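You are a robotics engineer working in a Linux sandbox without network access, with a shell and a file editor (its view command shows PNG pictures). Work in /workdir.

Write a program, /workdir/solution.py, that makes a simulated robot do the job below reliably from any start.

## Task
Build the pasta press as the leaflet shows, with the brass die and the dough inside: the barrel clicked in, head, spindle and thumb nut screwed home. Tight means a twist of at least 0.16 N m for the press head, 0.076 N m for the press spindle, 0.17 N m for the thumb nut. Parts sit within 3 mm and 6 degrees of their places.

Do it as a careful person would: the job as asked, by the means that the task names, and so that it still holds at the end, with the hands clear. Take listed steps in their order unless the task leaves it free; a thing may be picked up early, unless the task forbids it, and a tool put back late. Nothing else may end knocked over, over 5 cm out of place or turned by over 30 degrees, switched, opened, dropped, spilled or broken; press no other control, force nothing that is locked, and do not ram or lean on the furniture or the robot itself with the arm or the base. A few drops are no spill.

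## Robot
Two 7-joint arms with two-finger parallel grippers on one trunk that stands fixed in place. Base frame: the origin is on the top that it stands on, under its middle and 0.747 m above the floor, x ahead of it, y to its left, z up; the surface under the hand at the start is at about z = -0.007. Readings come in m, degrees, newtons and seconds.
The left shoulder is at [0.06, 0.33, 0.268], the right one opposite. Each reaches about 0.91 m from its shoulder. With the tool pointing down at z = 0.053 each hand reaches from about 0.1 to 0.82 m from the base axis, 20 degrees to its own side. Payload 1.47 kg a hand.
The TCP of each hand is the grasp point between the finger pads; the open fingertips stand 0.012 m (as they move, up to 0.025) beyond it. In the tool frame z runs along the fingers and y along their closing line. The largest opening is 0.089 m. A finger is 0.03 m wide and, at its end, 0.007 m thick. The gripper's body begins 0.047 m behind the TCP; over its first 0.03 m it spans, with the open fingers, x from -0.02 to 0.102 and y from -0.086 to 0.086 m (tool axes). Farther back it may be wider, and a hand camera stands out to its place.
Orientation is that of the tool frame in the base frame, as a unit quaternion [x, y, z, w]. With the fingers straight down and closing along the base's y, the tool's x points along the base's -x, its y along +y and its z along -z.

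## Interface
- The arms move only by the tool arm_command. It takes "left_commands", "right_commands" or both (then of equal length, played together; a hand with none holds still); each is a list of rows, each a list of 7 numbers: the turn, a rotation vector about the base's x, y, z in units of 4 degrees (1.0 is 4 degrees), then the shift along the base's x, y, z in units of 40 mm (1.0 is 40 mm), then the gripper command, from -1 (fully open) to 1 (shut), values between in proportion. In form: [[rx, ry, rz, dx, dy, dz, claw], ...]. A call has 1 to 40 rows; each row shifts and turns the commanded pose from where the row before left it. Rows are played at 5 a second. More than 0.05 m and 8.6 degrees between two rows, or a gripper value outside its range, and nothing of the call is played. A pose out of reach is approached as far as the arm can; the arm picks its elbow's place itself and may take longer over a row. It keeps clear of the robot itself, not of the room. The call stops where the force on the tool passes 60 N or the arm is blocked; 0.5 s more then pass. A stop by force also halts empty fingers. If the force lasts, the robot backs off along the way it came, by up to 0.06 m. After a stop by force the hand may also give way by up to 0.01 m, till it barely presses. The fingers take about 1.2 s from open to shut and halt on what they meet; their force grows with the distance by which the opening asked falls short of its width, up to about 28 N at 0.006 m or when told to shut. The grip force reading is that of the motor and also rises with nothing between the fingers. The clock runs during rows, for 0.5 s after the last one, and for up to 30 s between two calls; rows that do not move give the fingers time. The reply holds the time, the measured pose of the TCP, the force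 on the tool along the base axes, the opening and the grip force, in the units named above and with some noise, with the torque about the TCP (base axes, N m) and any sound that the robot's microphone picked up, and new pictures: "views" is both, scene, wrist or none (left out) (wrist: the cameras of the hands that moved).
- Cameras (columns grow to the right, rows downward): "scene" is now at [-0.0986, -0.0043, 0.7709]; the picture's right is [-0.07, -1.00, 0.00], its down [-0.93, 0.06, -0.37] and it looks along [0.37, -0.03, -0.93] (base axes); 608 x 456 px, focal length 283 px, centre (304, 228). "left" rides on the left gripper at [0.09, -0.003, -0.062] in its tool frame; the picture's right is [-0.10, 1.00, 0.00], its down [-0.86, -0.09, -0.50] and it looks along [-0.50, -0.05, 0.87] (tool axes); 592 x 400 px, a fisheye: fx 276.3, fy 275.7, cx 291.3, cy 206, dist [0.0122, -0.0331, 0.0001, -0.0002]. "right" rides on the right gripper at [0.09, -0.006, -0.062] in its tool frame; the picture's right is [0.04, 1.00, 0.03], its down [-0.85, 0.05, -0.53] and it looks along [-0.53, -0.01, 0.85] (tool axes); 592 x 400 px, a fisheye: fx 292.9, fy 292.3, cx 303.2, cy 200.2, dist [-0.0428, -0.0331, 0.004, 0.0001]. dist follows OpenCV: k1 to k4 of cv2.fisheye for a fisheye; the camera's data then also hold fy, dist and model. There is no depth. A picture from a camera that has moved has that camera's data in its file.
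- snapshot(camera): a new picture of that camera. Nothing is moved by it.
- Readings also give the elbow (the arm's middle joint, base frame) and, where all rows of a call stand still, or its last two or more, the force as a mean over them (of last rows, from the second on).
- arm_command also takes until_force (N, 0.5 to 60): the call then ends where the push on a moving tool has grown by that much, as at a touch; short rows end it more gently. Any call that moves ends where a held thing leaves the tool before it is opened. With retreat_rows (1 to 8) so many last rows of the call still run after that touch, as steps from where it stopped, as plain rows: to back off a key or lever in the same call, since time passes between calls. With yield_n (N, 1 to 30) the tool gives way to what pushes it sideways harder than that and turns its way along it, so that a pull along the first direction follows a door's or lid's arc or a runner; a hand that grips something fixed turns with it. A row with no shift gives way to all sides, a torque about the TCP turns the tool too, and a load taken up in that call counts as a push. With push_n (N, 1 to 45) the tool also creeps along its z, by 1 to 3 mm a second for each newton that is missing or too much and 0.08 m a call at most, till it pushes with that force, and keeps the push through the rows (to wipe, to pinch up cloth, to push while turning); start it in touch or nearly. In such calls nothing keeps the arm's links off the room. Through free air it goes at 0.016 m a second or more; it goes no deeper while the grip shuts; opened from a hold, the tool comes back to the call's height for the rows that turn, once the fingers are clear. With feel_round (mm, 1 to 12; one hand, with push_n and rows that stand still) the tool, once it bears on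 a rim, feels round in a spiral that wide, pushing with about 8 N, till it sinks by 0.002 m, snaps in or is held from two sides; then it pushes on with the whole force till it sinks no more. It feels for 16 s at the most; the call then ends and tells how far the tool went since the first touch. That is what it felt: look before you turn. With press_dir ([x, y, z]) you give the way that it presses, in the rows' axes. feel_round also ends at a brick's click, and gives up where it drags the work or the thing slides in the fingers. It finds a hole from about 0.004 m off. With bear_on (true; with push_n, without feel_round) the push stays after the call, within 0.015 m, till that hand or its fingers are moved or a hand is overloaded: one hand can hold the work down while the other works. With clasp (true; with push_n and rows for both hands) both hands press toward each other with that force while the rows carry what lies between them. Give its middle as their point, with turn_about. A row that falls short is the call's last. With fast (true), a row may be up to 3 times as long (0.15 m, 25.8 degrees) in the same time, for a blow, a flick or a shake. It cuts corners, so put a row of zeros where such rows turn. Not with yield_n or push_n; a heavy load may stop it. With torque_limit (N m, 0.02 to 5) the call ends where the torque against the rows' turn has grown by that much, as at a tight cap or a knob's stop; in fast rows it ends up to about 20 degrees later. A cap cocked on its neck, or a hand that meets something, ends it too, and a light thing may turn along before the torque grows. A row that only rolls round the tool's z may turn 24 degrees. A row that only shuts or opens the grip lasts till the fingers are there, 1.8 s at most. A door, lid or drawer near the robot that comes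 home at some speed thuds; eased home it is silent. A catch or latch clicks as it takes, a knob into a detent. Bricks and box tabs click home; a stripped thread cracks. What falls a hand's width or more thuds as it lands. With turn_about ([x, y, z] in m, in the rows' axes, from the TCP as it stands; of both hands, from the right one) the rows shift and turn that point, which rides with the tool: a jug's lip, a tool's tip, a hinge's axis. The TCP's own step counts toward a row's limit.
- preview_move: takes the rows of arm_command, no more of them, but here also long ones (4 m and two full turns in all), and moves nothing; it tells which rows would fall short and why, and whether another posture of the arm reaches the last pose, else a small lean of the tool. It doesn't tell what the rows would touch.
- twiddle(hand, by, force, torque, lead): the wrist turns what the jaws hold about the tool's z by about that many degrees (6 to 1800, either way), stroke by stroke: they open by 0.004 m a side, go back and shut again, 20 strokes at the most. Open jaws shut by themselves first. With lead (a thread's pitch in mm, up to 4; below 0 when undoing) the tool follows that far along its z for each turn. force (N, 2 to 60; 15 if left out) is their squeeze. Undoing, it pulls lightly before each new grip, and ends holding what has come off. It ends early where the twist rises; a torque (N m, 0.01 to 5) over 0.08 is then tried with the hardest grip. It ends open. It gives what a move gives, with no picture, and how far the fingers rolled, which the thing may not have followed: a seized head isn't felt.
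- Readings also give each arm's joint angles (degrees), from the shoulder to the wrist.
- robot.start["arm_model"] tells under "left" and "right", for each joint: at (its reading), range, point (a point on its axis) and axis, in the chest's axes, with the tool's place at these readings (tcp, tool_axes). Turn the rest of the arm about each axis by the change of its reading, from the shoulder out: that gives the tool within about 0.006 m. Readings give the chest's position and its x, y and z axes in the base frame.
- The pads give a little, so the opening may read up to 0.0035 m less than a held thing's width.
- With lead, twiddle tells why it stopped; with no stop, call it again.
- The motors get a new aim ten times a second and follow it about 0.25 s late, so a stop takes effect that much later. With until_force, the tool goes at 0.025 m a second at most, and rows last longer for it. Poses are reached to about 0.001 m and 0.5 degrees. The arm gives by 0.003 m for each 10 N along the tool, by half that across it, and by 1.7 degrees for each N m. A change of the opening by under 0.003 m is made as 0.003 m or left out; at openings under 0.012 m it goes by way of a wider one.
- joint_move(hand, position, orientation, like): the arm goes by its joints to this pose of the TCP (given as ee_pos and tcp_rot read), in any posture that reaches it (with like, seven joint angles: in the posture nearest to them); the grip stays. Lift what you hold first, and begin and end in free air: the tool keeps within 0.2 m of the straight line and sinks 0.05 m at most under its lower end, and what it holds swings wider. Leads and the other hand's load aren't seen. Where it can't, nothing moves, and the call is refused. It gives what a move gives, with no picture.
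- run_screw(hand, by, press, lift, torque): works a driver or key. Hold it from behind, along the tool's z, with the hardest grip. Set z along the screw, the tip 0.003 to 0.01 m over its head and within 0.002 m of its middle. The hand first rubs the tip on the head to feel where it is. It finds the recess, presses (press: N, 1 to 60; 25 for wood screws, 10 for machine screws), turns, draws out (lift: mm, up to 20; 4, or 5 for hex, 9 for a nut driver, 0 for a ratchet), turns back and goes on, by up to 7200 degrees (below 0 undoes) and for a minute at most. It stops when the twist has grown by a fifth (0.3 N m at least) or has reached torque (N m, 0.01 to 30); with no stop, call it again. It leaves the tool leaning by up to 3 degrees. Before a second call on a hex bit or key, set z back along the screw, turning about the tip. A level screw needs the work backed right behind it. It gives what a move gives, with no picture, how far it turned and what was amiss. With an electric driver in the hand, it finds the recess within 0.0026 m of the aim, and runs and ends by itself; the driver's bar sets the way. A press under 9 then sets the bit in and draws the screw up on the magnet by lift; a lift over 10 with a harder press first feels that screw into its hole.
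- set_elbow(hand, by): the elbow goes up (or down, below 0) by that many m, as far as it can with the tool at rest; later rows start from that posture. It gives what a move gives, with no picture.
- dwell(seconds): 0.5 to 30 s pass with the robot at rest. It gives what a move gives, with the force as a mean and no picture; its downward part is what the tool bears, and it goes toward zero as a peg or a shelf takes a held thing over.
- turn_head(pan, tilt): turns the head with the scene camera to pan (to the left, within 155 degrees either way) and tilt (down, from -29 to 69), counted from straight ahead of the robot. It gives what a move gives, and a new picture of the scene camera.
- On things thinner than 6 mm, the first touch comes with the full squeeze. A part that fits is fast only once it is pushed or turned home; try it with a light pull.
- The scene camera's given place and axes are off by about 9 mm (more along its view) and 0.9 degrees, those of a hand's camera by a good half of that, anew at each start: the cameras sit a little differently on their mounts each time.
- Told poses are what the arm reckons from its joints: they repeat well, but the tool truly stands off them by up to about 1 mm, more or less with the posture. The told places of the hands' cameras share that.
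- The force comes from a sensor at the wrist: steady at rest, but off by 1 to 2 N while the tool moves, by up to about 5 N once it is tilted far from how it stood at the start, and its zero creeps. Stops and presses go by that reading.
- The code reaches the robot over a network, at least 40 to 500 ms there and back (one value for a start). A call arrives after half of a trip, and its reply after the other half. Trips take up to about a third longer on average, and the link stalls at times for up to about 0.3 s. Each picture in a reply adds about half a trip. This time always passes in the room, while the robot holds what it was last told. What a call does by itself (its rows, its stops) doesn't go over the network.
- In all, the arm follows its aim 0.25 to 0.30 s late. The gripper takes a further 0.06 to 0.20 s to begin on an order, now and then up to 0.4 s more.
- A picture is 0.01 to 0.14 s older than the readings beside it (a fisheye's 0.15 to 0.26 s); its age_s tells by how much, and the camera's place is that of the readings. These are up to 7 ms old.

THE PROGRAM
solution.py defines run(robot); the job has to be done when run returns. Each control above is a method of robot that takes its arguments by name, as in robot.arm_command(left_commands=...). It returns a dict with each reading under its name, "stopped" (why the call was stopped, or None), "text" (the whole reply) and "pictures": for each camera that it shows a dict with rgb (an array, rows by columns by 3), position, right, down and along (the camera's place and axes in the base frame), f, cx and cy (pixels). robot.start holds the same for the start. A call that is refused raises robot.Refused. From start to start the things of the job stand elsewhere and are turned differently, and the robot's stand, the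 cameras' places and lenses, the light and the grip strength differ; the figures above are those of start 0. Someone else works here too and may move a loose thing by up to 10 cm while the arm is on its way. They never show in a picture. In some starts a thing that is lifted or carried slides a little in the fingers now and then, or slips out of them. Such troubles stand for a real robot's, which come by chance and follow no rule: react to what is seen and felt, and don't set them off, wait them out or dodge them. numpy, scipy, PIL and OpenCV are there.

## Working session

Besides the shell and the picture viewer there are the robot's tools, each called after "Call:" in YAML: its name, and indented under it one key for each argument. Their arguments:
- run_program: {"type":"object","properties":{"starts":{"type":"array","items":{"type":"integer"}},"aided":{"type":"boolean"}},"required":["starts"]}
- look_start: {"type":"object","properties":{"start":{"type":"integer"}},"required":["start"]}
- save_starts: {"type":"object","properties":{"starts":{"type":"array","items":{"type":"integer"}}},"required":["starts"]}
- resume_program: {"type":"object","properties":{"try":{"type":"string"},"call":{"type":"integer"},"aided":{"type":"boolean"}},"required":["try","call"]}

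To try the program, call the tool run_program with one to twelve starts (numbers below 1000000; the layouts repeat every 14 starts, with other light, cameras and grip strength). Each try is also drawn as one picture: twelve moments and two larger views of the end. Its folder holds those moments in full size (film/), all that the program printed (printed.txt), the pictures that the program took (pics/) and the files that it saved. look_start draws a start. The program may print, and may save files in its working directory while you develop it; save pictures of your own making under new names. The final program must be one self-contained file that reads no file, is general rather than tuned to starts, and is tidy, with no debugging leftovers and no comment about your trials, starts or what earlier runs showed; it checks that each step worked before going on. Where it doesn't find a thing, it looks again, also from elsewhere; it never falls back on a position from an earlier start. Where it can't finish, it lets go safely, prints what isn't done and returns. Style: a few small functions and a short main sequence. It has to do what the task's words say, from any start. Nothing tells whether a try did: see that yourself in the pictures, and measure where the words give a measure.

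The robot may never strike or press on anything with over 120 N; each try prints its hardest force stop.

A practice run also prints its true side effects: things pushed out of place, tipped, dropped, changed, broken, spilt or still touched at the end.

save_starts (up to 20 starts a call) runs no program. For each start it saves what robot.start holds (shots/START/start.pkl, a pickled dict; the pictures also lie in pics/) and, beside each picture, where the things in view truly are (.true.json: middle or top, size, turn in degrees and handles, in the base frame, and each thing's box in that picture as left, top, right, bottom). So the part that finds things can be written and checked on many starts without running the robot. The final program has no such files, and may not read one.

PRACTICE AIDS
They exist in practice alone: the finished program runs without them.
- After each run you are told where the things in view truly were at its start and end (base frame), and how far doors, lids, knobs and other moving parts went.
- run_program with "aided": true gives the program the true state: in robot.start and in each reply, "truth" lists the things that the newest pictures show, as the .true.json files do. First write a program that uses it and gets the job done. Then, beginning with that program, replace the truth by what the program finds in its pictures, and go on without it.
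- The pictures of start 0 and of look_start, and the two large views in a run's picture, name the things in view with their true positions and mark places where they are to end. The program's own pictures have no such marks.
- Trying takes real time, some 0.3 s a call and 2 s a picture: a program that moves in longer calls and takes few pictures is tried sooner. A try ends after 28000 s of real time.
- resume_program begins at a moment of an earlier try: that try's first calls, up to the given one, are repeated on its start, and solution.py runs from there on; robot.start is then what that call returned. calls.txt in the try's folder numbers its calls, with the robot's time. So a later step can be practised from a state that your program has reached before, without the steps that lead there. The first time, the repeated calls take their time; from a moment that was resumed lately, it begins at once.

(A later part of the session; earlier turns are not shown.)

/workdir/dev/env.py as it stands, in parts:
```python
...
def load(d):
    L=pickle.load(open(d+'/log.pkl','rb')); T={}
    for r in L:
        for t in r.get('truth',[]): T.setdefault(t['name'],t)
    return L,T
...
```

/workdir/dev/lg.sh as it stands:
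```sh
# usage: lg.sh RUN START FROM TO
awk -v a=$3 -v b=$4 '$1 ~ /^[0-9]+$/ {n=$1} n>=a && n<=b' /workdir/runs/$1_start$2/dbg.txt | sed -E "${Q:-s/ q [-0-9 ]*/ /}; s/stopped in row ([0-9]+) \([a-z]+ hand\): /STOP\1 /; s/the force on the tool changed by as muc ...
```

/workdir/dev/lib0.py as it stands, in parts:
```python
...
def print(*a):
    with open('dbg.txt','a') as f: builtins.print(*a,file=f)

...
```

```bash
cd /workdir && ls runs/030_start102 runs/030_start102/film | head -40; sh dev/lg.sh 030 102 0 2000 | sed -n '60,330p' | cut -c1-170
```

```text
runs/030_start102:
calls.txt
dbg.txt
film
film.png
log.pkl
pics
printed.txt
solution.py

runs/030_start102/film:
00_0s.png
01_57s.png
02_81s.png
03_120s.png
04_179s.png
05_224s.png
06_332s.png
07_413s.png
08_572s.png
09_883s.png
10_982s.png
11_1204s.png
89 rise/move l t183 (202.5 -29.9 319.8 h21.8 t-24.7) F 0.04 0.5 0.19 w88.7 0.0 
90 travel/swing l t186 (203.0 -30.0 319.7 h-68.3 t15.1) F -0.1 0.0 0.4 w88.7 0.1 
92 tour/move l t189 (202.7 -29.7 185.4 h-68.4 t15.1) F 0.24 -0.28 -0.28 w88.7 0.0 
94 rise/move l t192 (202.7 -29.6 319.9 h-68.3 t14.9) F -0.16 0.14 0.38 w88.7 0.0 
95 travel/swing l t195 (202.2 -30.4 319.9 h-158.6 t-25.0) F 0.1 -0.1 0.2 w88.7 0.0 
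97 tour/move l t198 (203.5 -29.3 184.6 h-158.3 t-25.0) F 0.23 -0.16 0.06 w88.7 0.1 
99 rise/move l t202 (203.9 -29.2 320.3 h-158.1 t-24.8) F -0.09 0.12 0.51 w88.7 0.0 
100 travel/swing l t203 (202.6 -29.9 320.2 h141.7 t0.3) F 0.2 0.2 -0.3 w88.7 0.1 
102 tour/move l t206 (203.1 -29.9 185.0 h141.7 t0.2) F 0.27 -0.1 -0.22 w88.7 0.1 
104 grip/rest l t211 (203.1 -29.9 185.1 h141.7 t0.2) F 0.27 0.11 -0.18 w0.0 20.7 
105 rise/move l t213 (203.1 -29.8 319.7 h141.7 t0.2) F 0.28 0.0 0.33 w0.0 20.4 
106 travel/swing l t217 (256.4 -33.7 319.6 h-61.7 t-0.1) F 0.1 -0.1 0.0 w0.0 20.2 
108 calibrate/move l t220 (255.9 -33.3 123.1 h-61.8 t-0.1) F 0.34 0.06 -0.32 w0.0 20.6 
109 calibrate/feel l t224 (256.5 -33.9 106.8 h-61.3 t-0.1) F 0.3 0.1 -0.1 w0.0 20.8 STOP19 force
COLUMN 0.23244079589866828
110 rise/move l t227 (256.6 -33.5 319.6 h-61.3 t0.1) F 0.06 0.15 0.34 w0.0 20.9 
111 travel/swing l t228 (222.7 -12.7 319.6 h-64.4 t0.1) F 0.3 0.0 0.1 w0.0 20.5 
113 calibrate/move l t231 (222.0 -12.2 117.0 h-64.9 t-0.3) F 0.19 -0.09 -0.34 w0.0 20.4 
114 calibrate/feel l t234 (222.4 -13.1 106.7 h-64.9 t-0.3) F 0.3 0.2 0.4 w0.0 20.8 STOP12 force
RINGTOP 0.1326366074166998
115 rise/move l t237 (222.8 -12.7 320.5 h-64.4 t0.1) F 0.24 0.17 -0.05 w0.0 20.2 
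CAL left (202.8 -29.8 -9.0 h-4.1 t0.0) S 0.927
SPOT dough 312 96; thumb nut 78 -136; piston 188 228; head 169 -177; barrel 119 13; brass die 231 65; spindle 261 -205; crank 92 -246; steel die 102 106;
STEP barrel call 115
116 travel/swing l t269 (223.1 -12.6 320.0 h-4.4 t0.2) F 0.3 0.0 0.1 w0.0 20.6 
117 travel/swing l t270 (118.6 13.5 320.1 h-19.9 t-0.4) F 0.5 0.1 0.0 w0.0 20.2 
119 grip/rest l t272 (119.3 13.4 319.8 h-19.9 t0.3) F 0.25 0.09 -0.03 w54.3 0.0 
120 fetch/move l t275 (119.4 15.1 130.1 h-20.0 t0.2) F 0.41 -0.07 -0.24 w54.3 0.1 
121 fetch/move l t276 (119.5 13.1 130.1 h-20.1 t-0.2) F 0.47 -0.07 0.0 w54.3 0.1 
   sight barrel (118.7 13.2 -9.3 h108.9 t0.0) TRUE 118 14 z-10..69 yaw -71 tilt 0 like 0.62
123 fetch/move l t279 (118.3 13.0 130.0 h-21.2 t-0.2) F 0.5 0.1 -0.21 w54.3 0.0 
124 fetch/feel l t283 (118.1 13.4 79.6 h-21.2 t0.4) F 0.57 0.05 -0.03 w54.3 0.0 
   sight barrel (118.6 13.4 -9.6 h108.6 t0.0) TRUE 118 14 z-10..69 yaw -71 tilt 0 like 0.51
126 fetch/move l t286 (118.4 13.4 79.7 h-21.2 t-0.2) F 0.49 0.01 -0.2 w54.3 0.1 
127 fetch/feel l t288 (118.1 12.9 45.1 h-21.2 t-0.2) F 0.09 0.41 -0.02 w54.3 0.1 
   sight barrel (118.6 13.5 -9.6 h108.6 t0.0) TRUE 118 14 z-10..69 yaw -71 tilt 0 like 0.26
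129 grip/rest l t292 (118.1 12.8 45.1 h-21.2 t-0.2) F 0.09 0.53 0.25 w40.5 27.6 
131 fetch/move l t295 (118.5 12.9 80.9 h-21.2 t-0.2) F 0.39 0.17 -2.64 w40.5 27.0 
132 rise/move l t298 (118.7 13.4 319.3 h-21.2 t-0.2) F 0.09 0.21 -2.32 w40.5 27.4 
   held barrel (118.9 13.2 264.5 h108.6 t-0.0) TRUE 118 14 z264..343 yaw -69 tilt 0
134 travel/swing l t301 (202.9 -29.3 320.1 h-11.9 t-0.3) F 0.3 0.2 -2.8 w40.5 27.1 
135 travel/swing l t302 (202.5 -29.1 319.3 h-43.8 t-0.3) F 0.4 0.1 -2.7 w40.5 27.4 
137 enter/move l t305 (202.6 -29.7 182.2 h-43.8 t-0.4) F 0.5 -0.24 -3.11 w40.5 27.1 
   held barrel (202.9 -30.2 127.6 h86.0 t0.2) TRUE 202 -29 z127..206 yaw -91 tilt 0
139 enter/move l t308 (202.7 -30.1 165.2 h-44.3 t-0.3) F 0.44 0.02 -2.71 w40.5 26.9 
140 enter/feel l t314 (202.9 -30.0 123.2 h-43.5 t0.1) F 0.45 0.1 -2.38 w40.5 27.2 STOP24 force
   held barrel (203.0 -29.9 68.5 h86.3 t-0.3) TRUE 203 -29 z68..147 yaw -91 tilt 0
142 grip/rest l t317 (202.9 -30.0 123.2 h-43.5 t0.1) F 0.29 0.11 -0.27 w54.0 0.0 
143 let_go/move l t319 (202.8 -30.2 167.8 h-43.5 t0.1) F 0.24 0.03 0.11 w54.0 0.0 
144 rise/move l t321 (202.9 -29.7 320.7 h-43.5 t0.1) F 0.24 0.21 0.19 w54.0 0.0 
145 travel/swing l t323 (202.7 -30.0 320.3 h-3.9 t0.1) F 0.2 -0.1 -0.3 w54.0 0.1 
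147 click/move l t325 (203.1 -29.5 162.8 h-4.0 t0.1) F 0.33 -0.12 -0.42 w54.0 0.1 
148 click/feel l t329 (202.7 -29.4 113.6 h-4.2 t-0.3) F 0.4 0.07 -0.02 w54.0 0.0 
149 grip/rest l t330 (202.8 -29.6 114.0 h-4.2 t-0.3) F 0.21 0.36 0.14 w40.5 27.8 
151 click/rest l t333 (203.6 -29.9 110.6 h-4.2 t-0.3) F -0.76 5.52 10.44 w40.1 27.4 
152 click/rest l t335 (203.5 -30.0 110.2 h-4.2 t-0.3) F -2.56 11.96 23.74 w40.1 27.1 
153 click/rest l t336 (203.5 -29.4 109.2 h-4.2 t-0.2) F -4.31 17.38 33.41 w40.1 26.5 heard: snap
154 grip/rest l t338 (203.4 -29.2 109.3 h-4.2 t-0.1) F 0.34 0.26 0.37 w54.0 0.1 
155 let_go/move l t340 (202.9 -29.7 138.1 h-4.2 t-0.1) F 0.2 0.14 -0.1 w54.0 0.1 
156 let_go/move l t342 (203.0 -29.0 155.1 h-4.2 t-0.1) F 0.29 0.02 -0.02 w54.0 0.1 
157 rise/move l t344 (203.4 -29.2 319.8 h-4.2 t-0.2) F 0.26 0.31 0.23 w54.0 0.1 
DONE barrel (202.8 -29.8 67.0 h85.9 t-0.0) TRUE 203 -29 z66..145 yaw -94 tilt 0
STEP brass die call 158
159 travel/swing l t350 (231.5 66.3 319.9 h66.0 t-0.1) F 0.4 0.2 0.4 w54.0 0.0 
161 grip/rest l t352 (231.2 66.1 319.6 h65.9 t-0.1) F 0.33 0.17 0.19 w48.1 0.0 
162 fetch/move l t354 (231.1 64.9 130.1 h65.9 t0.1) F 0.62 -0.22 -0.41 w48.1 0.2 
   sight brass die (230.7 65.9 -9.2 h-4.1 t0.0) TRUE 231 67 z-10..5 yaw -105 tilt 0 like 0.88
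164 fetch/move l t357 (231.3 65.9 130.6 h65.9 t0.2) F 0.45 0.11 -0.19 w48.1 0.0 
165 fetch/feel l t362 (231.0 66.3 15.2 h65.8 t-0.5) F 0.31 0.04 0.05 w48.1 0.1 
   sight brass die (230.7 65.8 -9.7 h-4.1 t0.0) TRUE 231 67 z-10..5 yaw -105 tilt 0 like 0.85
167 fetch/move l t365 (230.0 66.1 15.5 h65.8 t0.2) F 0.48 -0.05 -0.05 w48.1 0.0 
168 fetch/feel l t367 (230.8 65.6 -1.8 h66.2 t0.0) F 0.71 -0.09 0.1 w48.1 0.0 
   sight brass die (230.6 65.7 -10.1 h-4.1 t0.0) TRUE 231 67 z-10..5 yaw -105 tilt 0 like 0.74
170 grip/rest l t371 (230.9 65.5 -1.7 h66.2 t0.0) F 0.77 -0.05 0.18 w32.9 27.7 
172 fetch/move l t374 (231.2 65.4 33.7 h66.2 t0.0) F 0.36 0.23 -1.03 w32.9 27.7 
173 rise/move l t378 (231.0 66.0 319.9 h66.2 t-0.2) F 0.28 0.19 -0.58 w32.9 27.4 
   held brass die (231.0 65.9 311.4 h-4.1 t-0.2) TRUE 231 67 z311..326 yaw -104 tilt 0
175 travel/swing l t382 (202.9 -30.1 320.2 h-53.7 t-0.1) F 0.6 0.2 -0.8 w32.9 28.2 
177 enter/move l t385 (202.9 -29.2 173.4 h-53.7 t-0.1) F 0.29 -0.13 -1.19 w32.9 27.9 
   held brass die (202.9 -29.3 165.3 h-124.0 t-0.1) TRUE 203 -29 z165..181 yaw 136 tilt 0
179 enter/move l t388 (203.0 -29.9 158.6 h-53.7 t-0.1) F 0.19 0.05 -1.01 w32.9 27.8 
180 enter/feel l t390 (203.0 -29.2 151.8 h-54.2 t0.4) F -0.3 0.8 -0.3 w32.9 28.0 STOP6 force
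181 enter/rest l t393 (202.4 -29.1 146.3 h-54.2 t0.3) F -0.79 1.59 2.32 w32.9 27.5 went [-0.0003, 0.0005, -0.0054] STOP3 it sank and bears again, or is held from two side
   held brass die (202.5 -29.1 138.0 h-124.4 t0.3) TRUE 203 -29 z138..153 yaw 135 tilt 0
183 grip/rest l t396 (202.6 -29.2 146.3 h-54.2 t0.1) F 0.22 0.05 0.02 w47.1 0.1 
184 let_go/move l t398 (202.2 -29.2 190.5 h-54.2 t0.1) F 0.32 0.08 -0.11 w47.1 0.0 
186 grip/rest l t401 (202.2 -29.1 191.3 h-54.2 t0.1) F 0.5 0.02 -0.22 w0.0 22.1 
187 rise/move l t403 (202.5 -29.3 319.8 h-54.2 t0.1) F 0.23 0.33 0.2 w0.0 22.1 
188 travel/swing l t404 (202.7 -29.2 319.7 h-68.4 t0.1) F 0.4 0.0 0.0 w0.0 21.7 
190 tamp/move l t407 (202.7 -29.9 177.3 h-68.2 t-0.1) F 0.46 -0.05 -0.54 w0.0 21.8 
191 tamp/feel l t413 (202.8 -30.2 141.6 h-68.2 t-0.1) F 0.52 0.04 -0.06 w0.0 22.4 
192 rise/move l t415 (203.0 -30.5 319.9 h-68.2 t-0.3) F 0.26 0.37 0.13 w0.0 22.0 
DONE brass die (202.8 -29.8 70.7 h-124.1 t-0.0) TRUE 203 -29 z70..85 yaw 146 tilt 0
STEP dough call 193
194 travel/swing l t422 (312.1 96.4 320.3 h-164.0 t-0.1) F 0.3 0.2 0.2 w0.0 22.2 
196 grip/rest l t424 (312.9 96.8 319.6 h-163.9 t0.0) F 0.48 0.34 0.04 w45.2 0.1 
197 fetch/move l t427 (311.2 96.5 130.4 h-164.4 t0.0) F 0.31 0.05 -0.39 w45.2 0.1 
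198 fetch/move l t428 (312.3 96.7 129.6 h-163.9 t0.0) F 0.34 -0.07 -0.45 w45.2 0.1 
   sight dough (312.7 96.9 -9.2 h-4.1 t0.0) TRUE 312 98 z-10..22 yaw -121 tilt 0 like 0.91
200 fetch/move l t431 (313.3 96.6 129.5 h-163.9 t0.0) F 0.32 0.09 -0.26 w45.2 0.0 
201 fetch/feel l t436 (313.3 97.5 32.0 h-164.5 t-0.1) F 0.51 0.03 -0.12 w45.2 0.1 
   sight dough (312.5 97.1 -9.7 h-4.1 t0.0) TRUE 312 98 z-10..22 yaw -121 tilt 0 like 0.35
203 fetch/move l t439 (312.1 97.2 32.1 h-163.9 t-0.1) F 0.0 0.08 0.01 w45.2 0.1 
204 fetch/feel l t441 (312.8 96.8 5.6 h-163.9 t-0.1) F -0.02 0.18 -0.19 w45.2 0.0 
   sight dough (312.7 97.1 -9.9 h-4.1 t0.0) TRUE 312 98 z-10..22 yaw -121 tilt 0 like 0.34
206 grip/rest l t445 (313.4 96.5 6.0 h-163.9 t0.5) F 0.06 0.3 0.57 w26.4 6.7 
208 fetch/move l t448 (312.8 97.0 40.2 h-163.9 t0.5) F 0.19 0.05 -0.45 w26.4 6.2 
209 fetch/move l t450 (313.8 96.0 40.9 h-163.9 t0.5) F 0.21 0.1 -0.28 w26.4 6.9 
210 rise/move l t453 (313.9 96.1 320.5 h-163.9 t0.5) F 0.15 0.37 0.01 w26.4 6.2 
   held dough (314.1 96.2 304.8 h-4.1 t-0.6) TRUE 313 96 z304..336 yaw -121 tilt 0
212 travel/swing l t458 (203.0 -29.9 319.6 h-44.0 t-0.0) F 0.3 0.1 -0.4 w26.4 6.2 
214 enter/move l t460 (202.4 -29.3 181.1 h-43.6 t-0.3) F 0.36 -0.27 -0.71 w26.4 6.7 
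   held dough (202.4 -29.4 165.8 h116.2 t0.2) TRUE 203 -29 z165..197 yaw -1 tilt 0
216 enter/move l t464 (202.8 -29.8 165.4 h-44.0 t-0.3) F 0.02 0.15 -0.26 w26.4 7.0 
217 enter/feel l t466 (203.4 -29.8 151.9 h-44.0 t-0.2) F 0.01 -0.06 -0.09 w26.4 6.8 
   held dough (203.3 -29.7 136.4 h115.8 t-0.2) TRUE 204 -29 z136..168 yaw -1 tilt 0
219 grip/rest l t470 (203.4 -29.8 151.9 h-44.0 t-0.2) F -0.03 -0.04 0.14 w40.9 0.0 
220 let_go/move l t472 (203.7 -30.2 197.0 h-44.0 t-0.1) F 0.11 0.22 0.08 w40.9 0.1 
222 grip/rest l t475 (203.7 -30.2 196.9 h-44.0 t-0.1) F 0.03 0.14 0.01 w0.0 18.5 
223 rise/move l t477 (203.4 -29.9 320.4 h-44.0 t-0.2) F -0.07 0.19 0.38 w0.0 18.6 
224 travel/swing l t479 (202.4 -30.0 319.9 h-68.4 t0.0) F 0.0 0.0 0.0 w0.0 18.2 
226 tamp/move l t481 (203.4 -29.7 177.0 h-68.2 t0.0) F 0.14 -0.08 -0.03 w0.0 18.6 
227 tamp/feel l t487 (203.1 -30.0 140.9 h-68.2 t0.1) F 0.12 -0.02 0.07 w0.0 17.9 
228 rise/move l t490 (203.2 -29.7 320.1 h-68.2 t0.0) F -0.21 0.22 0.45 w0.0 18.3 
DONE dough (202.8 -29.8 85.5 h115.9 t0.0) TRUE 201 -30 z85..117 yaw 11 tilt 0
STEP piston call 229
230 travel/swing l t497 (188.1 229.0 319.9 h-54.2 t15.7) F 0.0 -0.4 0.3 w0.0 18.1 
232 grip/rest l t499 (188.2 228.6 320.0 h-54.3 t15.8) F 0.05 -0.4 0.42 w46.7 0.1 
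233 fetch/move l t502 (188.0 229.1 130.3 h-53.8 t16.3) F 0.17 -0.42 -0.15 w46.7 0.1 
   sight piston (187.5 229.8 -9.0 h-4.1 t0.0) TRUE 187 231 z-10..9 yaw -68 tilt 0 like 0.92
235 fetch/move l t504 (188.2 229.2 130.3 h-54.3 t16.0) F 0.03 -0.2 0.33 w46.7 0.0 
236 fetch/feel l t510 (187.6 229.5 20.0 h-53.9 t16.2) F 0.07 -0.39 0.31 w46.7 0.1 
   sight piston (187.1 229.7 -9.6 h-4.1 t0.0) TRUE 187 231 z-10..9 yaw -68 tilt 0 like 0.65
238 fetch/move l t513 (186.6 229.2 19.6 h-54.3 t15.9) F -0.03 -0.36 -0.03 w46.7 0.1 
239 fetch/feel l t515 (186.8 230.2 1.5 h-54.3 t16.0) F 0.03 -0.39 0.06 w46.7 0.1 
   sight piston (187.0 229.9 -9.8 h-4.1 t0.0) TRUE 187 231 z-10..9 yaw -68 tilt 0 like 0.65
241 grip/rest l t518 (187.4 230.0 1.6 h-53.8 t15.9) F 0.22 -0.3 0.6 w32.9 27.6 
243 fetch/move l t522 (187.4 230.2 36.7 h-53.8 t15.9) F 0.16 -0.21 0.11 w32.9 27.6 
244 rise/move l t525 (187.2 230.3 319.5 h-53.6 t16.0) F 0.1 0.02 0.46 w32.9 28.5 
   held piston (187.4 230.1 308.1 h-3.4 t-0.2) TRUE 187 231 z308..327 yaw -67 tilt 0
246 travel/swing l t529 (202.6 -29.2 320.3 h-54.4 t16.0) F 0.0 -0.1 -0.1 w32.9 28.1 
248 enter/move l t532 (203.2 -30.3 176.9 h-54.1 t15.9) F 0.2 -0.3 -0.06 w32.9 27.7 
249 enter/move l t534 (201.8 -29.2 176.9 h-54.6 t15.9) F -0.01 -0.21 0.29 w32.9 27.7 
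   held piston (202.0 -29.5 165.6 h-4.3 t0.1) TRUE 202 -29 z162..181 yaw -66 tilt 2
251 enter/move l t537 (203.0 -30.0 161.4 h-54.6 t15.9) F -0.07 -0.18 0.21 w32.9 27.8 
252 enter/feel l t540 (202.8 -29.5 152.1 h-54.1 t16.3) F 0.24 -0.13 1.1 w32.9 28.5 
   held piston (203.0 -29.7 140.7 h-3.8 t0.3) TRUE 203 -29 z137..156 yaw -65 tilt 1
254 grip/rest l t543 (202.7 -29.5 151.2 h-53.9 t16.2) F -0.03 -0.32 0.66 w46.7 0.1 
255 let_go/move l t545 (202.4 -29.2 196.4 h-53.9 t16.2) F -0.07 -0.26 0.43 w46.7 0.1 
257 grip/rest l t548 (202.4 -29.2 196.2 h-53.9 t16.2) F -0.03 -0.38 0.32 w0.0 22.8 
258 rise/move l t551 (201.9 -29.1 320.3 h-53.8 t16.1) F 0.22 -0.14 0.6 w0.0 22.6 
259 travel/swing l t552 (202.8 -29.6 319.5 h-68.4 t-0.2) F 0.3 -0.1 0.2 w0.0 22.9 
261 tamp/move l t554 (202.7 -29.5 170.2 h-68.2 t0.0) F 0.41 -0.31 -0.27 w0.0 22.5 
262 tamp/feel l t560 (202.9 -30.1 134.7 h-68.2 t0.0) F -0.03 0.51 2.49 w0.0 22.3 
263 rise/move l t563 (203.2 -29.6 320.2 h-68.2 t0.0) F 0.21 0.23 0.33 w0.0 22.4 
DONE piston (202.8 -29.8 117.5 h-4.1 t0.0) TRUE 203 -29 z117..135 yaw -65 tilt 0
STEP head call 264
265 travel/swing l t572 (339.4 329.8 320.4 h0.0 t0.2) F 0.1 -0.5 0.1 w0.0 22.3 
266 travel/swing r t574 (169.6 -177.1 320.4 h116.4 t15.9) F 0.4 -0.1 -0.3 w0.0 22.6 
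268 grip/rest r t577 (169.7 -177.2 320.4 h116.3 t15.9) F 0.33 -0.1 -0.29 w62.3 0.0 
269 fetch/move r t580 (169.6 -177.1 129.3 h116.1 t16.1) F 0.53 0.15 -0.66 w62.3 0.0 
   sight head (170.1 -175.1 -9.2 h-3.9 t0.0) TRUE 170 -175 z-10..16 yaw -120 tilt 0 like 0.66
271 fetch/move r t582 (169.8 -175.6 129.5 h116.0 t16.3) F 0.37 -0.05 -0.11 w62.3 0.1 
272 fetch/feel r t588 (169.4 -175.6 26.5 h116.0 t15.7) F 0.33 0.02 -0.16 w62.3 0.1 
   sight head (170.0 -174.7 -9.5 h-3.9 t0.0) TRUE 170 -175 z-10..16 yaw -120 tilt 0 like 0.77
274 fetch/move r t590 (170.5 -174.4 26.7 h116.0 t15.7) F 0.31 -0.11 -0.18 w62.3 0.0 
275 fetch/feel r t593 (169.5 -174.3 -3.4 h115.9 t16.0) F 0.44 -0.01 -0.26 w62.3 0.1 
   sight head (169.9 -174.6 -9.5 h-3.9 t0.0) TRUE 170 -175 z-10..16 yaw -120 tilt 0 like 0.78
277 grip/rest r t596 (169.8 -174.8 -3.2 h116.1 t16.3) F 0.38 -0.15 0.17 w48.5 25.9 
279 fetch/move r t600 (169.3 -174.9 31.9 h116.1 t16.3) F 0.35 -0.08 -1.82 w48.5 25.7 
280 rise/move r t603 (169.6 -174.4 319.9 h116.1 t16.3) F 0.23 -0.2 -1.56 w48.5 26.4 
   held head (169.7 -174.7 313.7 h-3.8 t-0.3) TRUE 170 -175 z313..339 yaw -124 tilt 0
282 travel/swing r t607 (202.6 -28.5 320.2 h55.8 t16.0) F 0.4 -0.1 -2.0 w48.5 26.1 
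284 enter/move r t609 (203.0 -29.3 171.6 h55.8 t16.0) F 0.25 0.28 -2.47 w48.5 25.7 
   held head (202.8 -29.5 165.5 h-63.9 t-0.2) TRUE 202 -30 z165..191 yaw 176 tilt 1
286 enter/move r t612 (202.7 -28.7 155.5 h55.8 t16.0) F 0.43 0.11 -1.96 w48.5 26.3 
287 enter/feel r t615 (203.1 -28.2 145.4 h56.4 t16.0) F 1.54 1.75 -2.84 w48.5 26.1 STOP8 force
   held head (202.8 -28.6 139.2 h-63.5 t0.2) TRUE 203 -29 z139..165 yaw 177 tilt 0
289 grip/rest r t618 (203.1 -28.2 145.3 h56.4 t16.0) F 0.41 -0.06 -0.6 w62.3 0.1 
290 screw/move r t620 (202.8 -29.1 141.5 h56.5 t0.2) F 0.52 -0.16 -0.16 w62.3 0.2 
292 install/screw r t689 (202.9 -28.6 136.4 h-144.3 t-0.5) F 0.4 -0.13 -0.24 w73.2 0.1 fingers rolled: 1100.0 strokes: 7
293 install/screw r t716 (202.4 -28.6 136.2 h-43.4 t1.0) F 0.4 -0.23 -0.19 w73.2 0.0 fingers rolled: 135.0 strokes: 3 stopped: the twist at the wrist rose to the torque a
295 screw/move r t720 (202.7 -28.9 181.0 h-43.4 t1.0) F 0.54 -0.26 -0.23 w62.3 0.0 
297 rise/move r t724 (202.6 -29.1 319.7 h-43.4 t1.0) F 0.38 -0.29 0.08 w62.3 0.1 
DONE head (202.6 -29.2 132.4 h-63.9 t0.0) TRUE 203 -29 z133..159 yaw 47 tilt 0
STEP spindle call 298
299 travel/swing r t730 (261.5 -204.5 319.7 h42.2 t-0.1) F 0.4 -0.1 -0.3 w62.3 0.0 
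301 grip/rest r t732 (261.5 -204.3 319.8 h42.1 t0.0) F 0.56 -0.17 -0.15 w38.4 0.0 
302 fetch/move r t734 (261.3 -205.3 130.3 h42.1 t0.0) F 0.7 -0.05 -0.42 w38.4 0.1 
   sight spindle (262.5 -205.5 -9.7 h60.1 t0.0) TRUE 263 -205 z-4..87 yaw -119 tilt 0 like 0.66
304 fetch/move r t737 (262.8 -205.8 130.3 h40.0 t-0.1) F 0.51 -0.14 -0.14 w38.4 0.0 
305 fetch/feel r t740 (262.3 -206.0 96.7 h40.0 t-0.1) F 0.53 -0.04 -0.21 w38.4 0.1 
   sight spindle (262.3 -205.5 -9.9 h60.0 t0.0) TRUE 263 -205 z-4..87 yaw -119 tilt 0 like 0.67
307 fetch/move r t743 (262.4 -205.9 96.8 h40.0 t-0.1) F 0.53 0.0 -0.1 w38.4 0.1 
308 fetch/feel r t746 (262.6 -205.4 43.1 h40.0 t0.5) F 0.6 -0.13 -0.19 w38.4 0.1 
   sight spindle (262.4 -205.5 -9.8 h60.3 t0.0) TRUE 263 -205 z-4..87 yaw -119 tilt 0 like 0.60
310 grip/rest r t750 (262.6 -205.4 43.1 h40.5 t0.5) F 0.61 -0.09 -0.09 w23.6 27.9 
312 fetch/move r t753 (262.8 -205.7 77.6 h40.5 t0.5) F 0.56 -0.2 -1.23 w23.6 27.9 
313 rise/move r t756 (262.6 -205.7 319.9 h40.5 t0.5) F 0.33 -0.38 -1.06 w23.6 28.5 
   held spindle (262.2 -205.7 266.9 h60.8 t-0.0) TRUE 263 -205 z272..364 yaw -119 tilt 0
315 travel/swing r t760 (203.6 -29.6 320.2 h65.7 t0.5) F 0.5 -0.2 -1.2 w23.6 27.6 
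317 enter/move r t763 (202.3 -28.6 226.6 h65.7 t0.5) F 0.58 -0.12 -1.31 w23.6 27.7 
318 enter/move r t764 (202.1 -28.5 228.0 h66.2 t0.5) F 0.53 -0.05 -1.29 w23.6 27.5 
   held spindle (201.9 -28.7 175.0 h86.5 t-0.0) TRUE 202 -28 z181..272 yaw -94 tilt 0
320 enter/move r t768 (203.1 -29.3 212.2 h65.7 t0.6) F 0.51 -0.11 -1.2 w23.6 27.9 
321 enter/feel r t769 (202.8 -29.2 207.2 h65.7 t0.5) F 0.3 0.0 0.1 w23.6 27.9 STOP4 force
   held spindle (202.6 -29.4 154.3 h85.9 t0.2) TRUE 203 -29 z160..251 yaw -95 tilt 0
323 grip/rest r t772 (202.8 -29.2 207.1 h65.7 t0.5) F 0.52 -0.14 -0.19 w37.2 0.0 
324 screw/move r t774 (202.7 -29.0 206.3 h65.7 t0.3) F 0.51 -0.06 -0.19 w37.2 0.0 
326 install/screw r t838 (202.4 -28.9 189.9 h-145.8 t0.6) F 0.54 0.0 -0.76 w35.2 0.1 fingers rolled: 1110.0 strokes: 7
327 install/screw r t883 (202.7 -28.8 184.2 h40.7 t-0.5) F 0.63 -0.11 -0.14 w35.5 0.1 fingers rolled: 394.0 strokes: 5 stopped: the twist at the wrist rose to the torque 
329 screw/move r t886 (202.2 -28.4 229.3 h40.7 t-0.5) F 0.68 -0.05 -0.19 w38.8 0.0 
331 rise/move r t890 (202.4 -29.2 319.8 h40.7 t-0.5) F 0.63 -0.24 0.16 w38.8 0.0 
333 travel/swing r t893 (202.8 -29.4 320.2 h4.5 t0.1) F 0.8 -0.1 -0.1 w38.8 0.0 
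335 tour/move r t895 (202.7 -28.7 285.0 h4.6 t0.1) F 0.81 0.15 -0.15 w38.8 0.1 
337 rise/move r t898 (202.9 -29.0 320.0 h4.6 t0.1) F 0.75 -0.2 0.0 w38.8 0.0 
338 travel/swing r t900 (202.6 -28.9 319.9 h64.8 t0.1) F 0.7 -0.2 -0.4 w38.8 0.1 
340 tour/move r t902 (202.9 -29.2 285.1 h64.6 t-0.2) F 0.61 0.06 -0.21 w38.8 0.0 
342 rise/move r t905 (202.6 -29.3 320.1 h64.6 t-0.1) F 0.61 -0.13 -0.03 w38.8 0.1 
343 travel/swing r t907 (202.7 -29.2 319.8 h124.7 t-0.1) F 0.5 0.0 -0.2 w38.8 0.1 
345 tour/move r t909 (202.7 -29.0 285.4 h124.6 t-0.1) F 0.7 0.14 -0.31 w38.8 0.0 
DONE spindle (202.4 -29.5 130.6 h16.1 t0.0) TRUE 203 -29 z136..227 yaw -166 tilt 0
STEP crank call 346
347 rise/move r t915 (202.7 -29.2 319.5 h124.6 t-0.1) F 0.41 -0.01 -0.1 w38.8 0.0 
348 travel/swing r t920 (56.0 -186.9 320.0 h-58.0 t-24.0) F 0.7 -0.2 -0.4 w38.8 0.1 
350 grip/rest r t922 (56.0 -187.0 319.9 h-57.9 t-24.0) F 0.73 0.07 -0.26 w34.8 0.0 
351 fetch/move r t924 (55.2 -187.8 130.5 h-57.8 t-24.0) F 0.68 0.23 -0.54 w34.8 0.0 
   sight crank (90.8 -247.4 -9.6 h-62.4 t0.0) TRUE 75 -216 z-10..32 yaw -62 tilt 0 like 0.78
353 fetch/move r t927 (58.2 -186.0 130.5 h-62.3 t-24.0) F 0.72 0.17 -0.2 w34.8 0.0 
354 fetch/feel r t932 (58.1 -186.1 42.4 h-62.3 t-24.0) F 0.58 0.23 -0.35 w34.8 0.0 
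   sight crank (90.9 -247.3 -9.5 h-62.3 t0.0) TRUE 75 -216 z-10..32 yaw -62 tilt 0 like 0.76
356 fetch/move r t935 (59.0 -186.1 42.3 h-62.3 t-24.0) F 0.64 0.24 -0.2 w34.8 0.1 
357 fetch/feel r t938 (57.8 -184.2 -1.6 h-62.3 t-24.0) F 0.8 0.13 -0.18 w34.8 0.1 
   sight crank (90.8 -247.3 -9.4 h-62.4 t0.0) TRUE 75 -216 z-10..32 yaw -62 tilt 0 like 0.71
359 grip/rest r t941 (57.8 -184.2 -1.6 h-62.3 t-24.0) F 0.81 0.09 -0.05 w20.3 27.7 
361 fetch/move r t945 (57.8 -184.7 32.7 h-62.3 t-23.9) F 0.78 0.08 -1.04 w20.3 27.8 
362 rise/move r t948 (57.8 -184.9 320.3 h-62.3 t-24.0) F 0.6 -0.08 -0.72 w20.3 27.9 
   held crank (91.0 -247.8 312.3 h-62.3 t0.1) TRUE 75 -217 z312..354 yaw -62 tilt 0
364 travel/swing REFUSED it found no way there; nothing moved
365 travel/swing r t952 (201.7 -29.9 320.5 h16.1 t-23.9) F 0.5 -0.2 -0.8 w20.3 27.7 
367 enter/move r t954 (200.7 -29.1 254.4 h16.1 t-23.9) F 0.75 0.21 -0.97 w20.3 28.1 
   held crank (269.1 -9.4 246.2 h16.1 t0.1) TRUE 236 -19 z246..288 yaw 16 tilt 0
369 enter/move r t958 (201.0 -29.3 239.2 h16.0 t-24.4) F 0.78 0.0 -0.8 w20.3 28.0 
370 enter/feel r t962 (201.4 -29.6 213.1 h16.0 t-24.0) F 0.62 -1.1 3.37 w20.3 28.1 STOP16 force
   held crank (269.8 -10.0 205.4 h16.0 t-0.1) TRUE 236 -19 z205..247 yaw 16 tilt 0
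372 grip/rest r t965 (201.4 -29.6 213.1 h16.0 t-24.0) F 0.7 -0.02 0.15 w34.0 0.1 
373 let_go/move r t967 (201.2 -30.1 258.0 h16.0 t-24.0) F 0.65 -0.24 0.13 w34.0 0.1 
374 rise/move r t969 (201.0 -29.4 320.1 h16.0 t-24.0) F 0.61 -0.31 0.09 w34.0 0.0 
DONE crank (269.5 -9.9 203.9 h16.1 t0.0) TRUE 239 -19 z196..250 yaw 14 tilt 8
STEP thumb nut call 375
376 travel/swing r t975 (201.4 -29.2 319.8 h73.1 t-24.2) F 0.7 0.1 0.1 w34.0 0.1 
377 travel/swing r t976 (78.3 -135.8 319.7 h75.9 t7.8) F 0.3 0.0 -0.3 w34.0 0.0 
379 grip/rest r t978 (78.4 -135.7 319.7 h75.8 t8.0) F 0.53 0.06 -0.25 w36.9 0.1 
380 fetch/move r t980 (78.6 -136.5 130.6 h76.4 t8.0) F 0.57 0.28 -0.53 w36.9 0.1 
   sight thumb nut (78.2 -135.5 -9.5 h-3.9 t0.0) TRUE 78 -135 z-10..4 yaw -117 tilt 0 like 0.81
382 fetch/move r t983 (78.5 -135.4 130.8 h75.8 t8.1) F 0.54 -0.09 -0.16 w36.9 0.0 
383 fetch/feel r t989 (78.2 -136.0 12.6 h76.4 t8.0) F 0.46 0.05 -0.29 w36.9 0.0 
   sight thumb nut (78.2 -135.4 -9.8 h-3.9 t0.0) TRUE 78 -135 z-10..4 yaw -117 tilt 0 like 0.70
385 fetch/move r t992 (78.0 -135.2 12.8 h75.8 t8.2) F 0.47 0.05 -0.11 w36.9 0.0 
386 fetch/feel r t994 (78.3 -135.5 -5.2 h76.4 t7.8) F 0.48 0.06 -0.06 w36.9 0.1 
   sight thumb nut (78.3 -135.5 -10.1 h-3.9 t0.0) TRUE 78 -135 z-10..4 yaw -117 tilt 0 like 0.72
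388 grip/rest r t997 (78.3 -135.5 -5.2 h76.4 t7.8) F 0.49 -0.01 0.05 w23.9 28.0 
390 fetch/move r t1001 (77.9 -136.0 30.1 h76.4 t7.8) F 0.45 -0.07 -0.61 w23.9 27.3 
391 rise/move r t1004 (78.5 -135.8 320.3 h76.4 t7.8) F 0.42 -0.22 -0.39 w23.9 28.4 
   held thumb nut (78.5 -135.8 315.2 h-3.9 t0.0) TRUE 78 -135 z315..329 yaw -111 tilt 0
393 travel/swing r t1007 (202.6 -28.6 320.4 h57.3 t7.7) F 0.5 0.0 -0.6 w23.9 27.6 
394 travel/swing r t1008 (203.1 -28.5 321.0 h46.6 t7.8) F 0.4 -0.1 -0.4 w23.9 27.8 
396 enter/move r t1010 (201.9 -29.3 250.7 h46.2 t7.7) F 0.57 0.24 -0.92 w23.9 28.0 
397 enter/move r t1012 (203.3 -29.5 252.0 h46.7 t7.7) F 0.42 -0.08 -0.72 w23.9 28.0 
   held thumb nut (203.2 -29.5 247.0 h-33.7 t-0.2) TRUE 204 -29 z247..261 yaw -141 tilt 0
399 enter/move r t1015 (202.2 -29.3 236.1 h46.2 t8.2) F 0.38 -0.04 -0.79 w23.9 27.9 
```

View /workdir/start0/pics/000_scene.png

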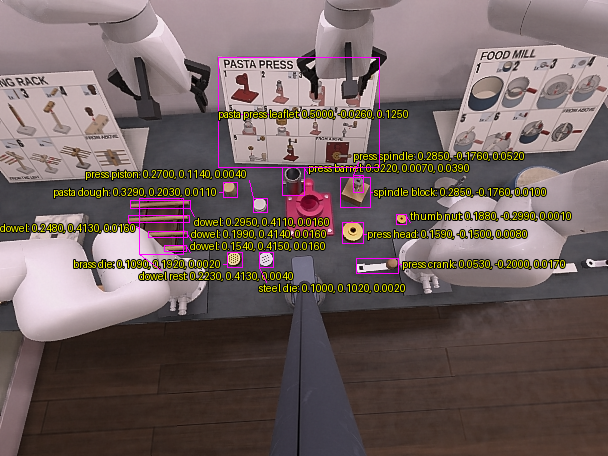

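```bash
cd /workdir && Q=s/zzz// X=zzzz sh dev/lg.sh 030 102 288 420 | grep -E "screw|enter/feel|DONE" | cut -c1-230; grep -h -B6 -A2 "left the tool" runs/028_start101/dbg.txt runs/030_start120/dbg.txt | sed 's/ q [-0-9 ]*/ /' | cut -c1-220; cat runs/030_start102/printed.txt | tail -20
```

```text
290 screw/move r t620 (202.8 -29.1 141.5 h56.5 t0.2) F 0.52 -0.16 -0.16 w62.3 0.2 q 60 -22 4 149 2 52 6 
292 install/screw r t689 (202.9 -28.6 136.4 h-144.3 t-0.5) F 0.4 -0.13 -0.24 w73.2 0.1 q 0 -43 59 147 41 65 175  fingers rolled: 1100.0 strokes: 7
293 install/screw r t716 (202.4 -28.6 136.2 h-43.4 t1.0) F 0.4 -0.23 -0.19 w73.2 0.0 q 20 -29 42 149 24 55 87  fingers rolled: 135.0 strokes: 3 stopped: the twist at the wrist rose to the torque asked
295 screw/move r t720 (202.7 -28.9 181.0 h-43.4 t1.0) F 0.54 -0.26 -0.23 w62.3 0.0 q 20 -33 38 144 23 64 87 
DONE head (202.6 -29.2 132.4 h-63.9 t0.0) TRUE 203 -29 z133..159 yaw 47 tilt 0
321 enter/feel r t769 (202.8 -29.2 207.2 h65.7 t0.5) F 0.3 0.0 0.1 w23.6 27.9 q 61 -26 2 141 1 65 -2  STOP4 force
324 screw/move r t774 (202.7 -29.0 206.3 h65.7 t0.3) F 0.51 -0.06 -0.19 w37.2 0.0 q 61 -26 2 142 1 64 -2 
326 install/screw r t838 (202.4 -28.9 189.9 h-145.8 t0.6) F 0.54 0.0 -0.76 w35.2 0.1 q -1 -49 53 141 39 76 175  fingers rolled: 1110.0 strokes: 7
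327 install/screw r t883 (202.7 -28.8 184.2 h40.7 t-0.5) F 0.63 -0.11 -0.14 w35.5 0.1 q 38 -28 24 145 12 61 12  fingers rolled: 394.0 strokes: 5 stopped: the twist at the wrist rose to the torque aske
329 screw/move r t886 (202.2 -28.4 229.3 h40.7 t-0.5) F 0.68 -0.05 -0.19 w38.8 0.0 q 37 -30 22 139 12 69 12 
DONE spindle (202.4 -29.5 130.6 h16.1 t0.0) TRUE 203 -29 z136..227 yaw -166 tilt 0
370 enter/feel r t962 (201.4 -29.6 213.1 h16.0 t-24.0) F 0.62 -1.1 3.37 w20.3 28.1 q 66 -40 10 155 -16 53 68  STOP16 force
DONE crank (269.5 -9.9 203.9 h16.1 t0.0) TRUE 239 -19 z196..250 yaw 14 tilt 8
400 enter/feel r t1017 (202.4 -29.2 226.1 h46.7 t7.8) F 0.67 -0.14 -0.62 w23.6 28.2 q 61 -20 1 132 2 75 15  STOP7 force
403 screw/move r t1022 (202.9 -29.0 225.4 h46.7 t-0.1) F 0.59 0.16 -0.22 w37.6 0.0 q 61 -27 3 139 1 68 16 
405 install/screw r t1086 (202.7 -28.6 222.8 h-144.1 t0.5) F 0.59 0.05 -0.33 w35.5 0.0 q -1 -49 50 137 36 81 174  fingers rolled: 1090.0 strokes: 7
406 install/screw r t1168 (202.3 -27.7 219.4 h-81.9 t0.4) F 0.67 0.13 -0.26 w35.5 0.1 q 11 -39 43 138 27 74 121  fingers rolled: 905.0 strokes: 8
407 install/screw r t1196 (202.5 -28.3 219.3 h-56.9 t0.6) F 0.51 0.09 -0.25 w35.5 0.2 q 17 -37 39 139 24 72 99  fingers rolled: 206.0 strokes: 3 stopped: the twist at the wrist rose to the torque aske
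409 screw/move r t1200 (202.1 -28.5 264.5 h-56.9 t0.6) F 0.6 0.03 -0.37 w35.5 0.1 q 16 -38 36 133 22 79 99 
DONE thumb nut (202.6 -29.2 213.2 h-33.9 t-0.0) TRUE 203 -29 z216..230 yaw 158 tilt 0
108 install/fetch/move l t234 (213.0 90.0 58.2 h61.8 t0.5) F 0.04 0.03 -0.21 w56.7 0.0 
109 sight/look/rest l t235 (213.0 90.1 58.2 h61.8 t0.5) F -0.01 0.11 -0.14 w56.7 0.1 L21
   sight barrel (213.2 89.6 -0.9 h141.3 t0.0) TRUE 213 89 z0..85 yaw -38 tilt 0
110 fetch/grip/rest l t237 (213.0 90.3 58.0 h62.0 t0.3) F -0.12 0.14 0.09 w44.1 27.8 
111 fetch/look/rest l t239 (213.0 90.4 58.0 h62.0 t0.3) F -0.06 0.02 0.17 w44.1 27.7 L22
112 install/fetch/move l t241 (213.2 91.0 92.9 h62.0 t0.2) F -0.02 0.22 -3.35 w44.1 27.2 
113 fetch/rise/move l t243 (213.6 90.7 320.7 h62.0 t0.3) F -0.15 0.54 0.61 w31.5 0.9 heard: thud stopped in row 10 (left hand): the held thing left the tool; the commanded pose is now the measured one
   TROUBLE in fetch it slipped out of the fingers TRUE 213 89 z0..85 yaw -38 tilt 0
114 seek/grip/rest l t245 (213.7 91.0 320.5 h62.0 t0.1) F -0.03 0.15 -0.27 w88.8 0.2 
--
235 fetch/grip/rest l t483 (391.1 178.9 12.4 h-56.7 t0.2) F -0.43 0.37 0.7 w30.0 5.6 
236 fetch/look/rest l t484 (391.1 178.9 12.4 h-56.7 t0.2) F -0.56 0.44 0.65 w30.0 5.9 L48
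237 install/fetch/move l t486 (391.3 179.1 47.3 h-56.7 t0.2) F -0.75 0.29 -0.09 w30.0 5.7 
238 fetch/rise/move l t489 (391.3 179.5 320.5 h-56.6 t0.1) F -0.71 0.47 -0.29 w30.0 6.0 
239 regard/look/rest l t491 (391.2 179.4 320.3 h-56.7 t0.1) F -0.74 0.23 -0.58 w30.0 6.1 L49
   held dough (391.6 179.0 302.8 h-6.8 t-0.3) TRUE 392 179 z302..338 yaw -90 tilt 0
240 approach/travel/swing l t492 (311.8 46.2 320.3 h-56.8 t0.3) F -0.7 0.8 0.1 w27.2 0.1 like 70 -16 0 114 0 81 13  heard: thud stopped (left hand): the held thing left the tool; the commanded pose is now the measured on
   TROUBLE in enter it slipped out of the fingers TRUE 392 179 z302..338 yaw -90 tilt 0
CRASH Trouble('it slipped out of the fingers') run:860 run:821 install:809 enter:713 approach:540 travel:482 swing:468 call:421
```

```bash
cd /workdir && python3 - <<'E'
import pickle
st=pickle.load(open('shots/0/start.pkl','rb')) if __import__('os').path.exists('shots/0') else None
print(st['arm_model']['right']['range'], st['arm_model']['left']['range'])
E
cat runs/030_*/dbg.txt | grep -E "regard/look" | awk '{for(i=1;i<=NF;i++) if($i ~ /^w[0-9]/) print $(i+1)}' | sort -n | head -8 | tr '\n' ' '; cat runs/030_*/dbg.txt runs/028_*/dbg.txt | grep -c REFUSED;  cat runs/030_*/dbg.txt | grep PREVIEW | sed -E 's/^[0-9]+ //; s/[0-9.]+/N/g' | cut -c1-200 | sort | uniq -c | sort -rn | head
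```

```text
[[-175.0, 175.0], [-116.0, 118.0], [-175.0, 175.0], [-3.0, 181.0], [-175.0, 175.0], [-95.0, 178.0], [-175.0, 175.0]] [[-175.0, 175.0], [-116.0, 118.0], [-175.0, 175.0], [-3.0, 181.0], [-175.0, 175.0], [-95.0, 178.0], [-175.0, 175.0]]
5.6 5.8 5.8 5.9 6.0 6.1 6.1 6.2 6
     26 fetch/approach/can_move PREVIEW left hand would fall short: row N, N, N, N, N, N, N, N (row N: the arm would meet the other arm; short by N m and N degrees; another posture of the arm reaches the last
     20 fetch/approach/can_move PREVIEW left hand would fall short: row N, N, N, N, N, N, N (row N: the arm would meet the other arm; short by N m and N degrees; another posture of the arm reaches the last po
      5 fetch/approach/can_move PREVIEW left hand would fall short: row N, N, N, N, N, N, N, N (row N: the arm would meet the other arm; short by N m and N degrees; no clear posture reaches the last pose from
      4 tour/approach/can_move PREVIEW right hand would fall short: row N (row N: the arm would meet the robot's body; short by N m and N degrees; no clear posture reaches the last pose from here; it does wit
      1 tour/approach/can_move PREVIEW right hand would fall short: row N (row N: the arm would meet the robot's body; short by N m and N degrees; another posture of the arm reaches the last pose)
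      1 fetch/approach/can_move PREVIEW left hand would fall short: row N, N, N, N, N, N (row N: the arm would meet the other arm; short by N m and N degrees; another posture of the arm reaches the last pose)
```

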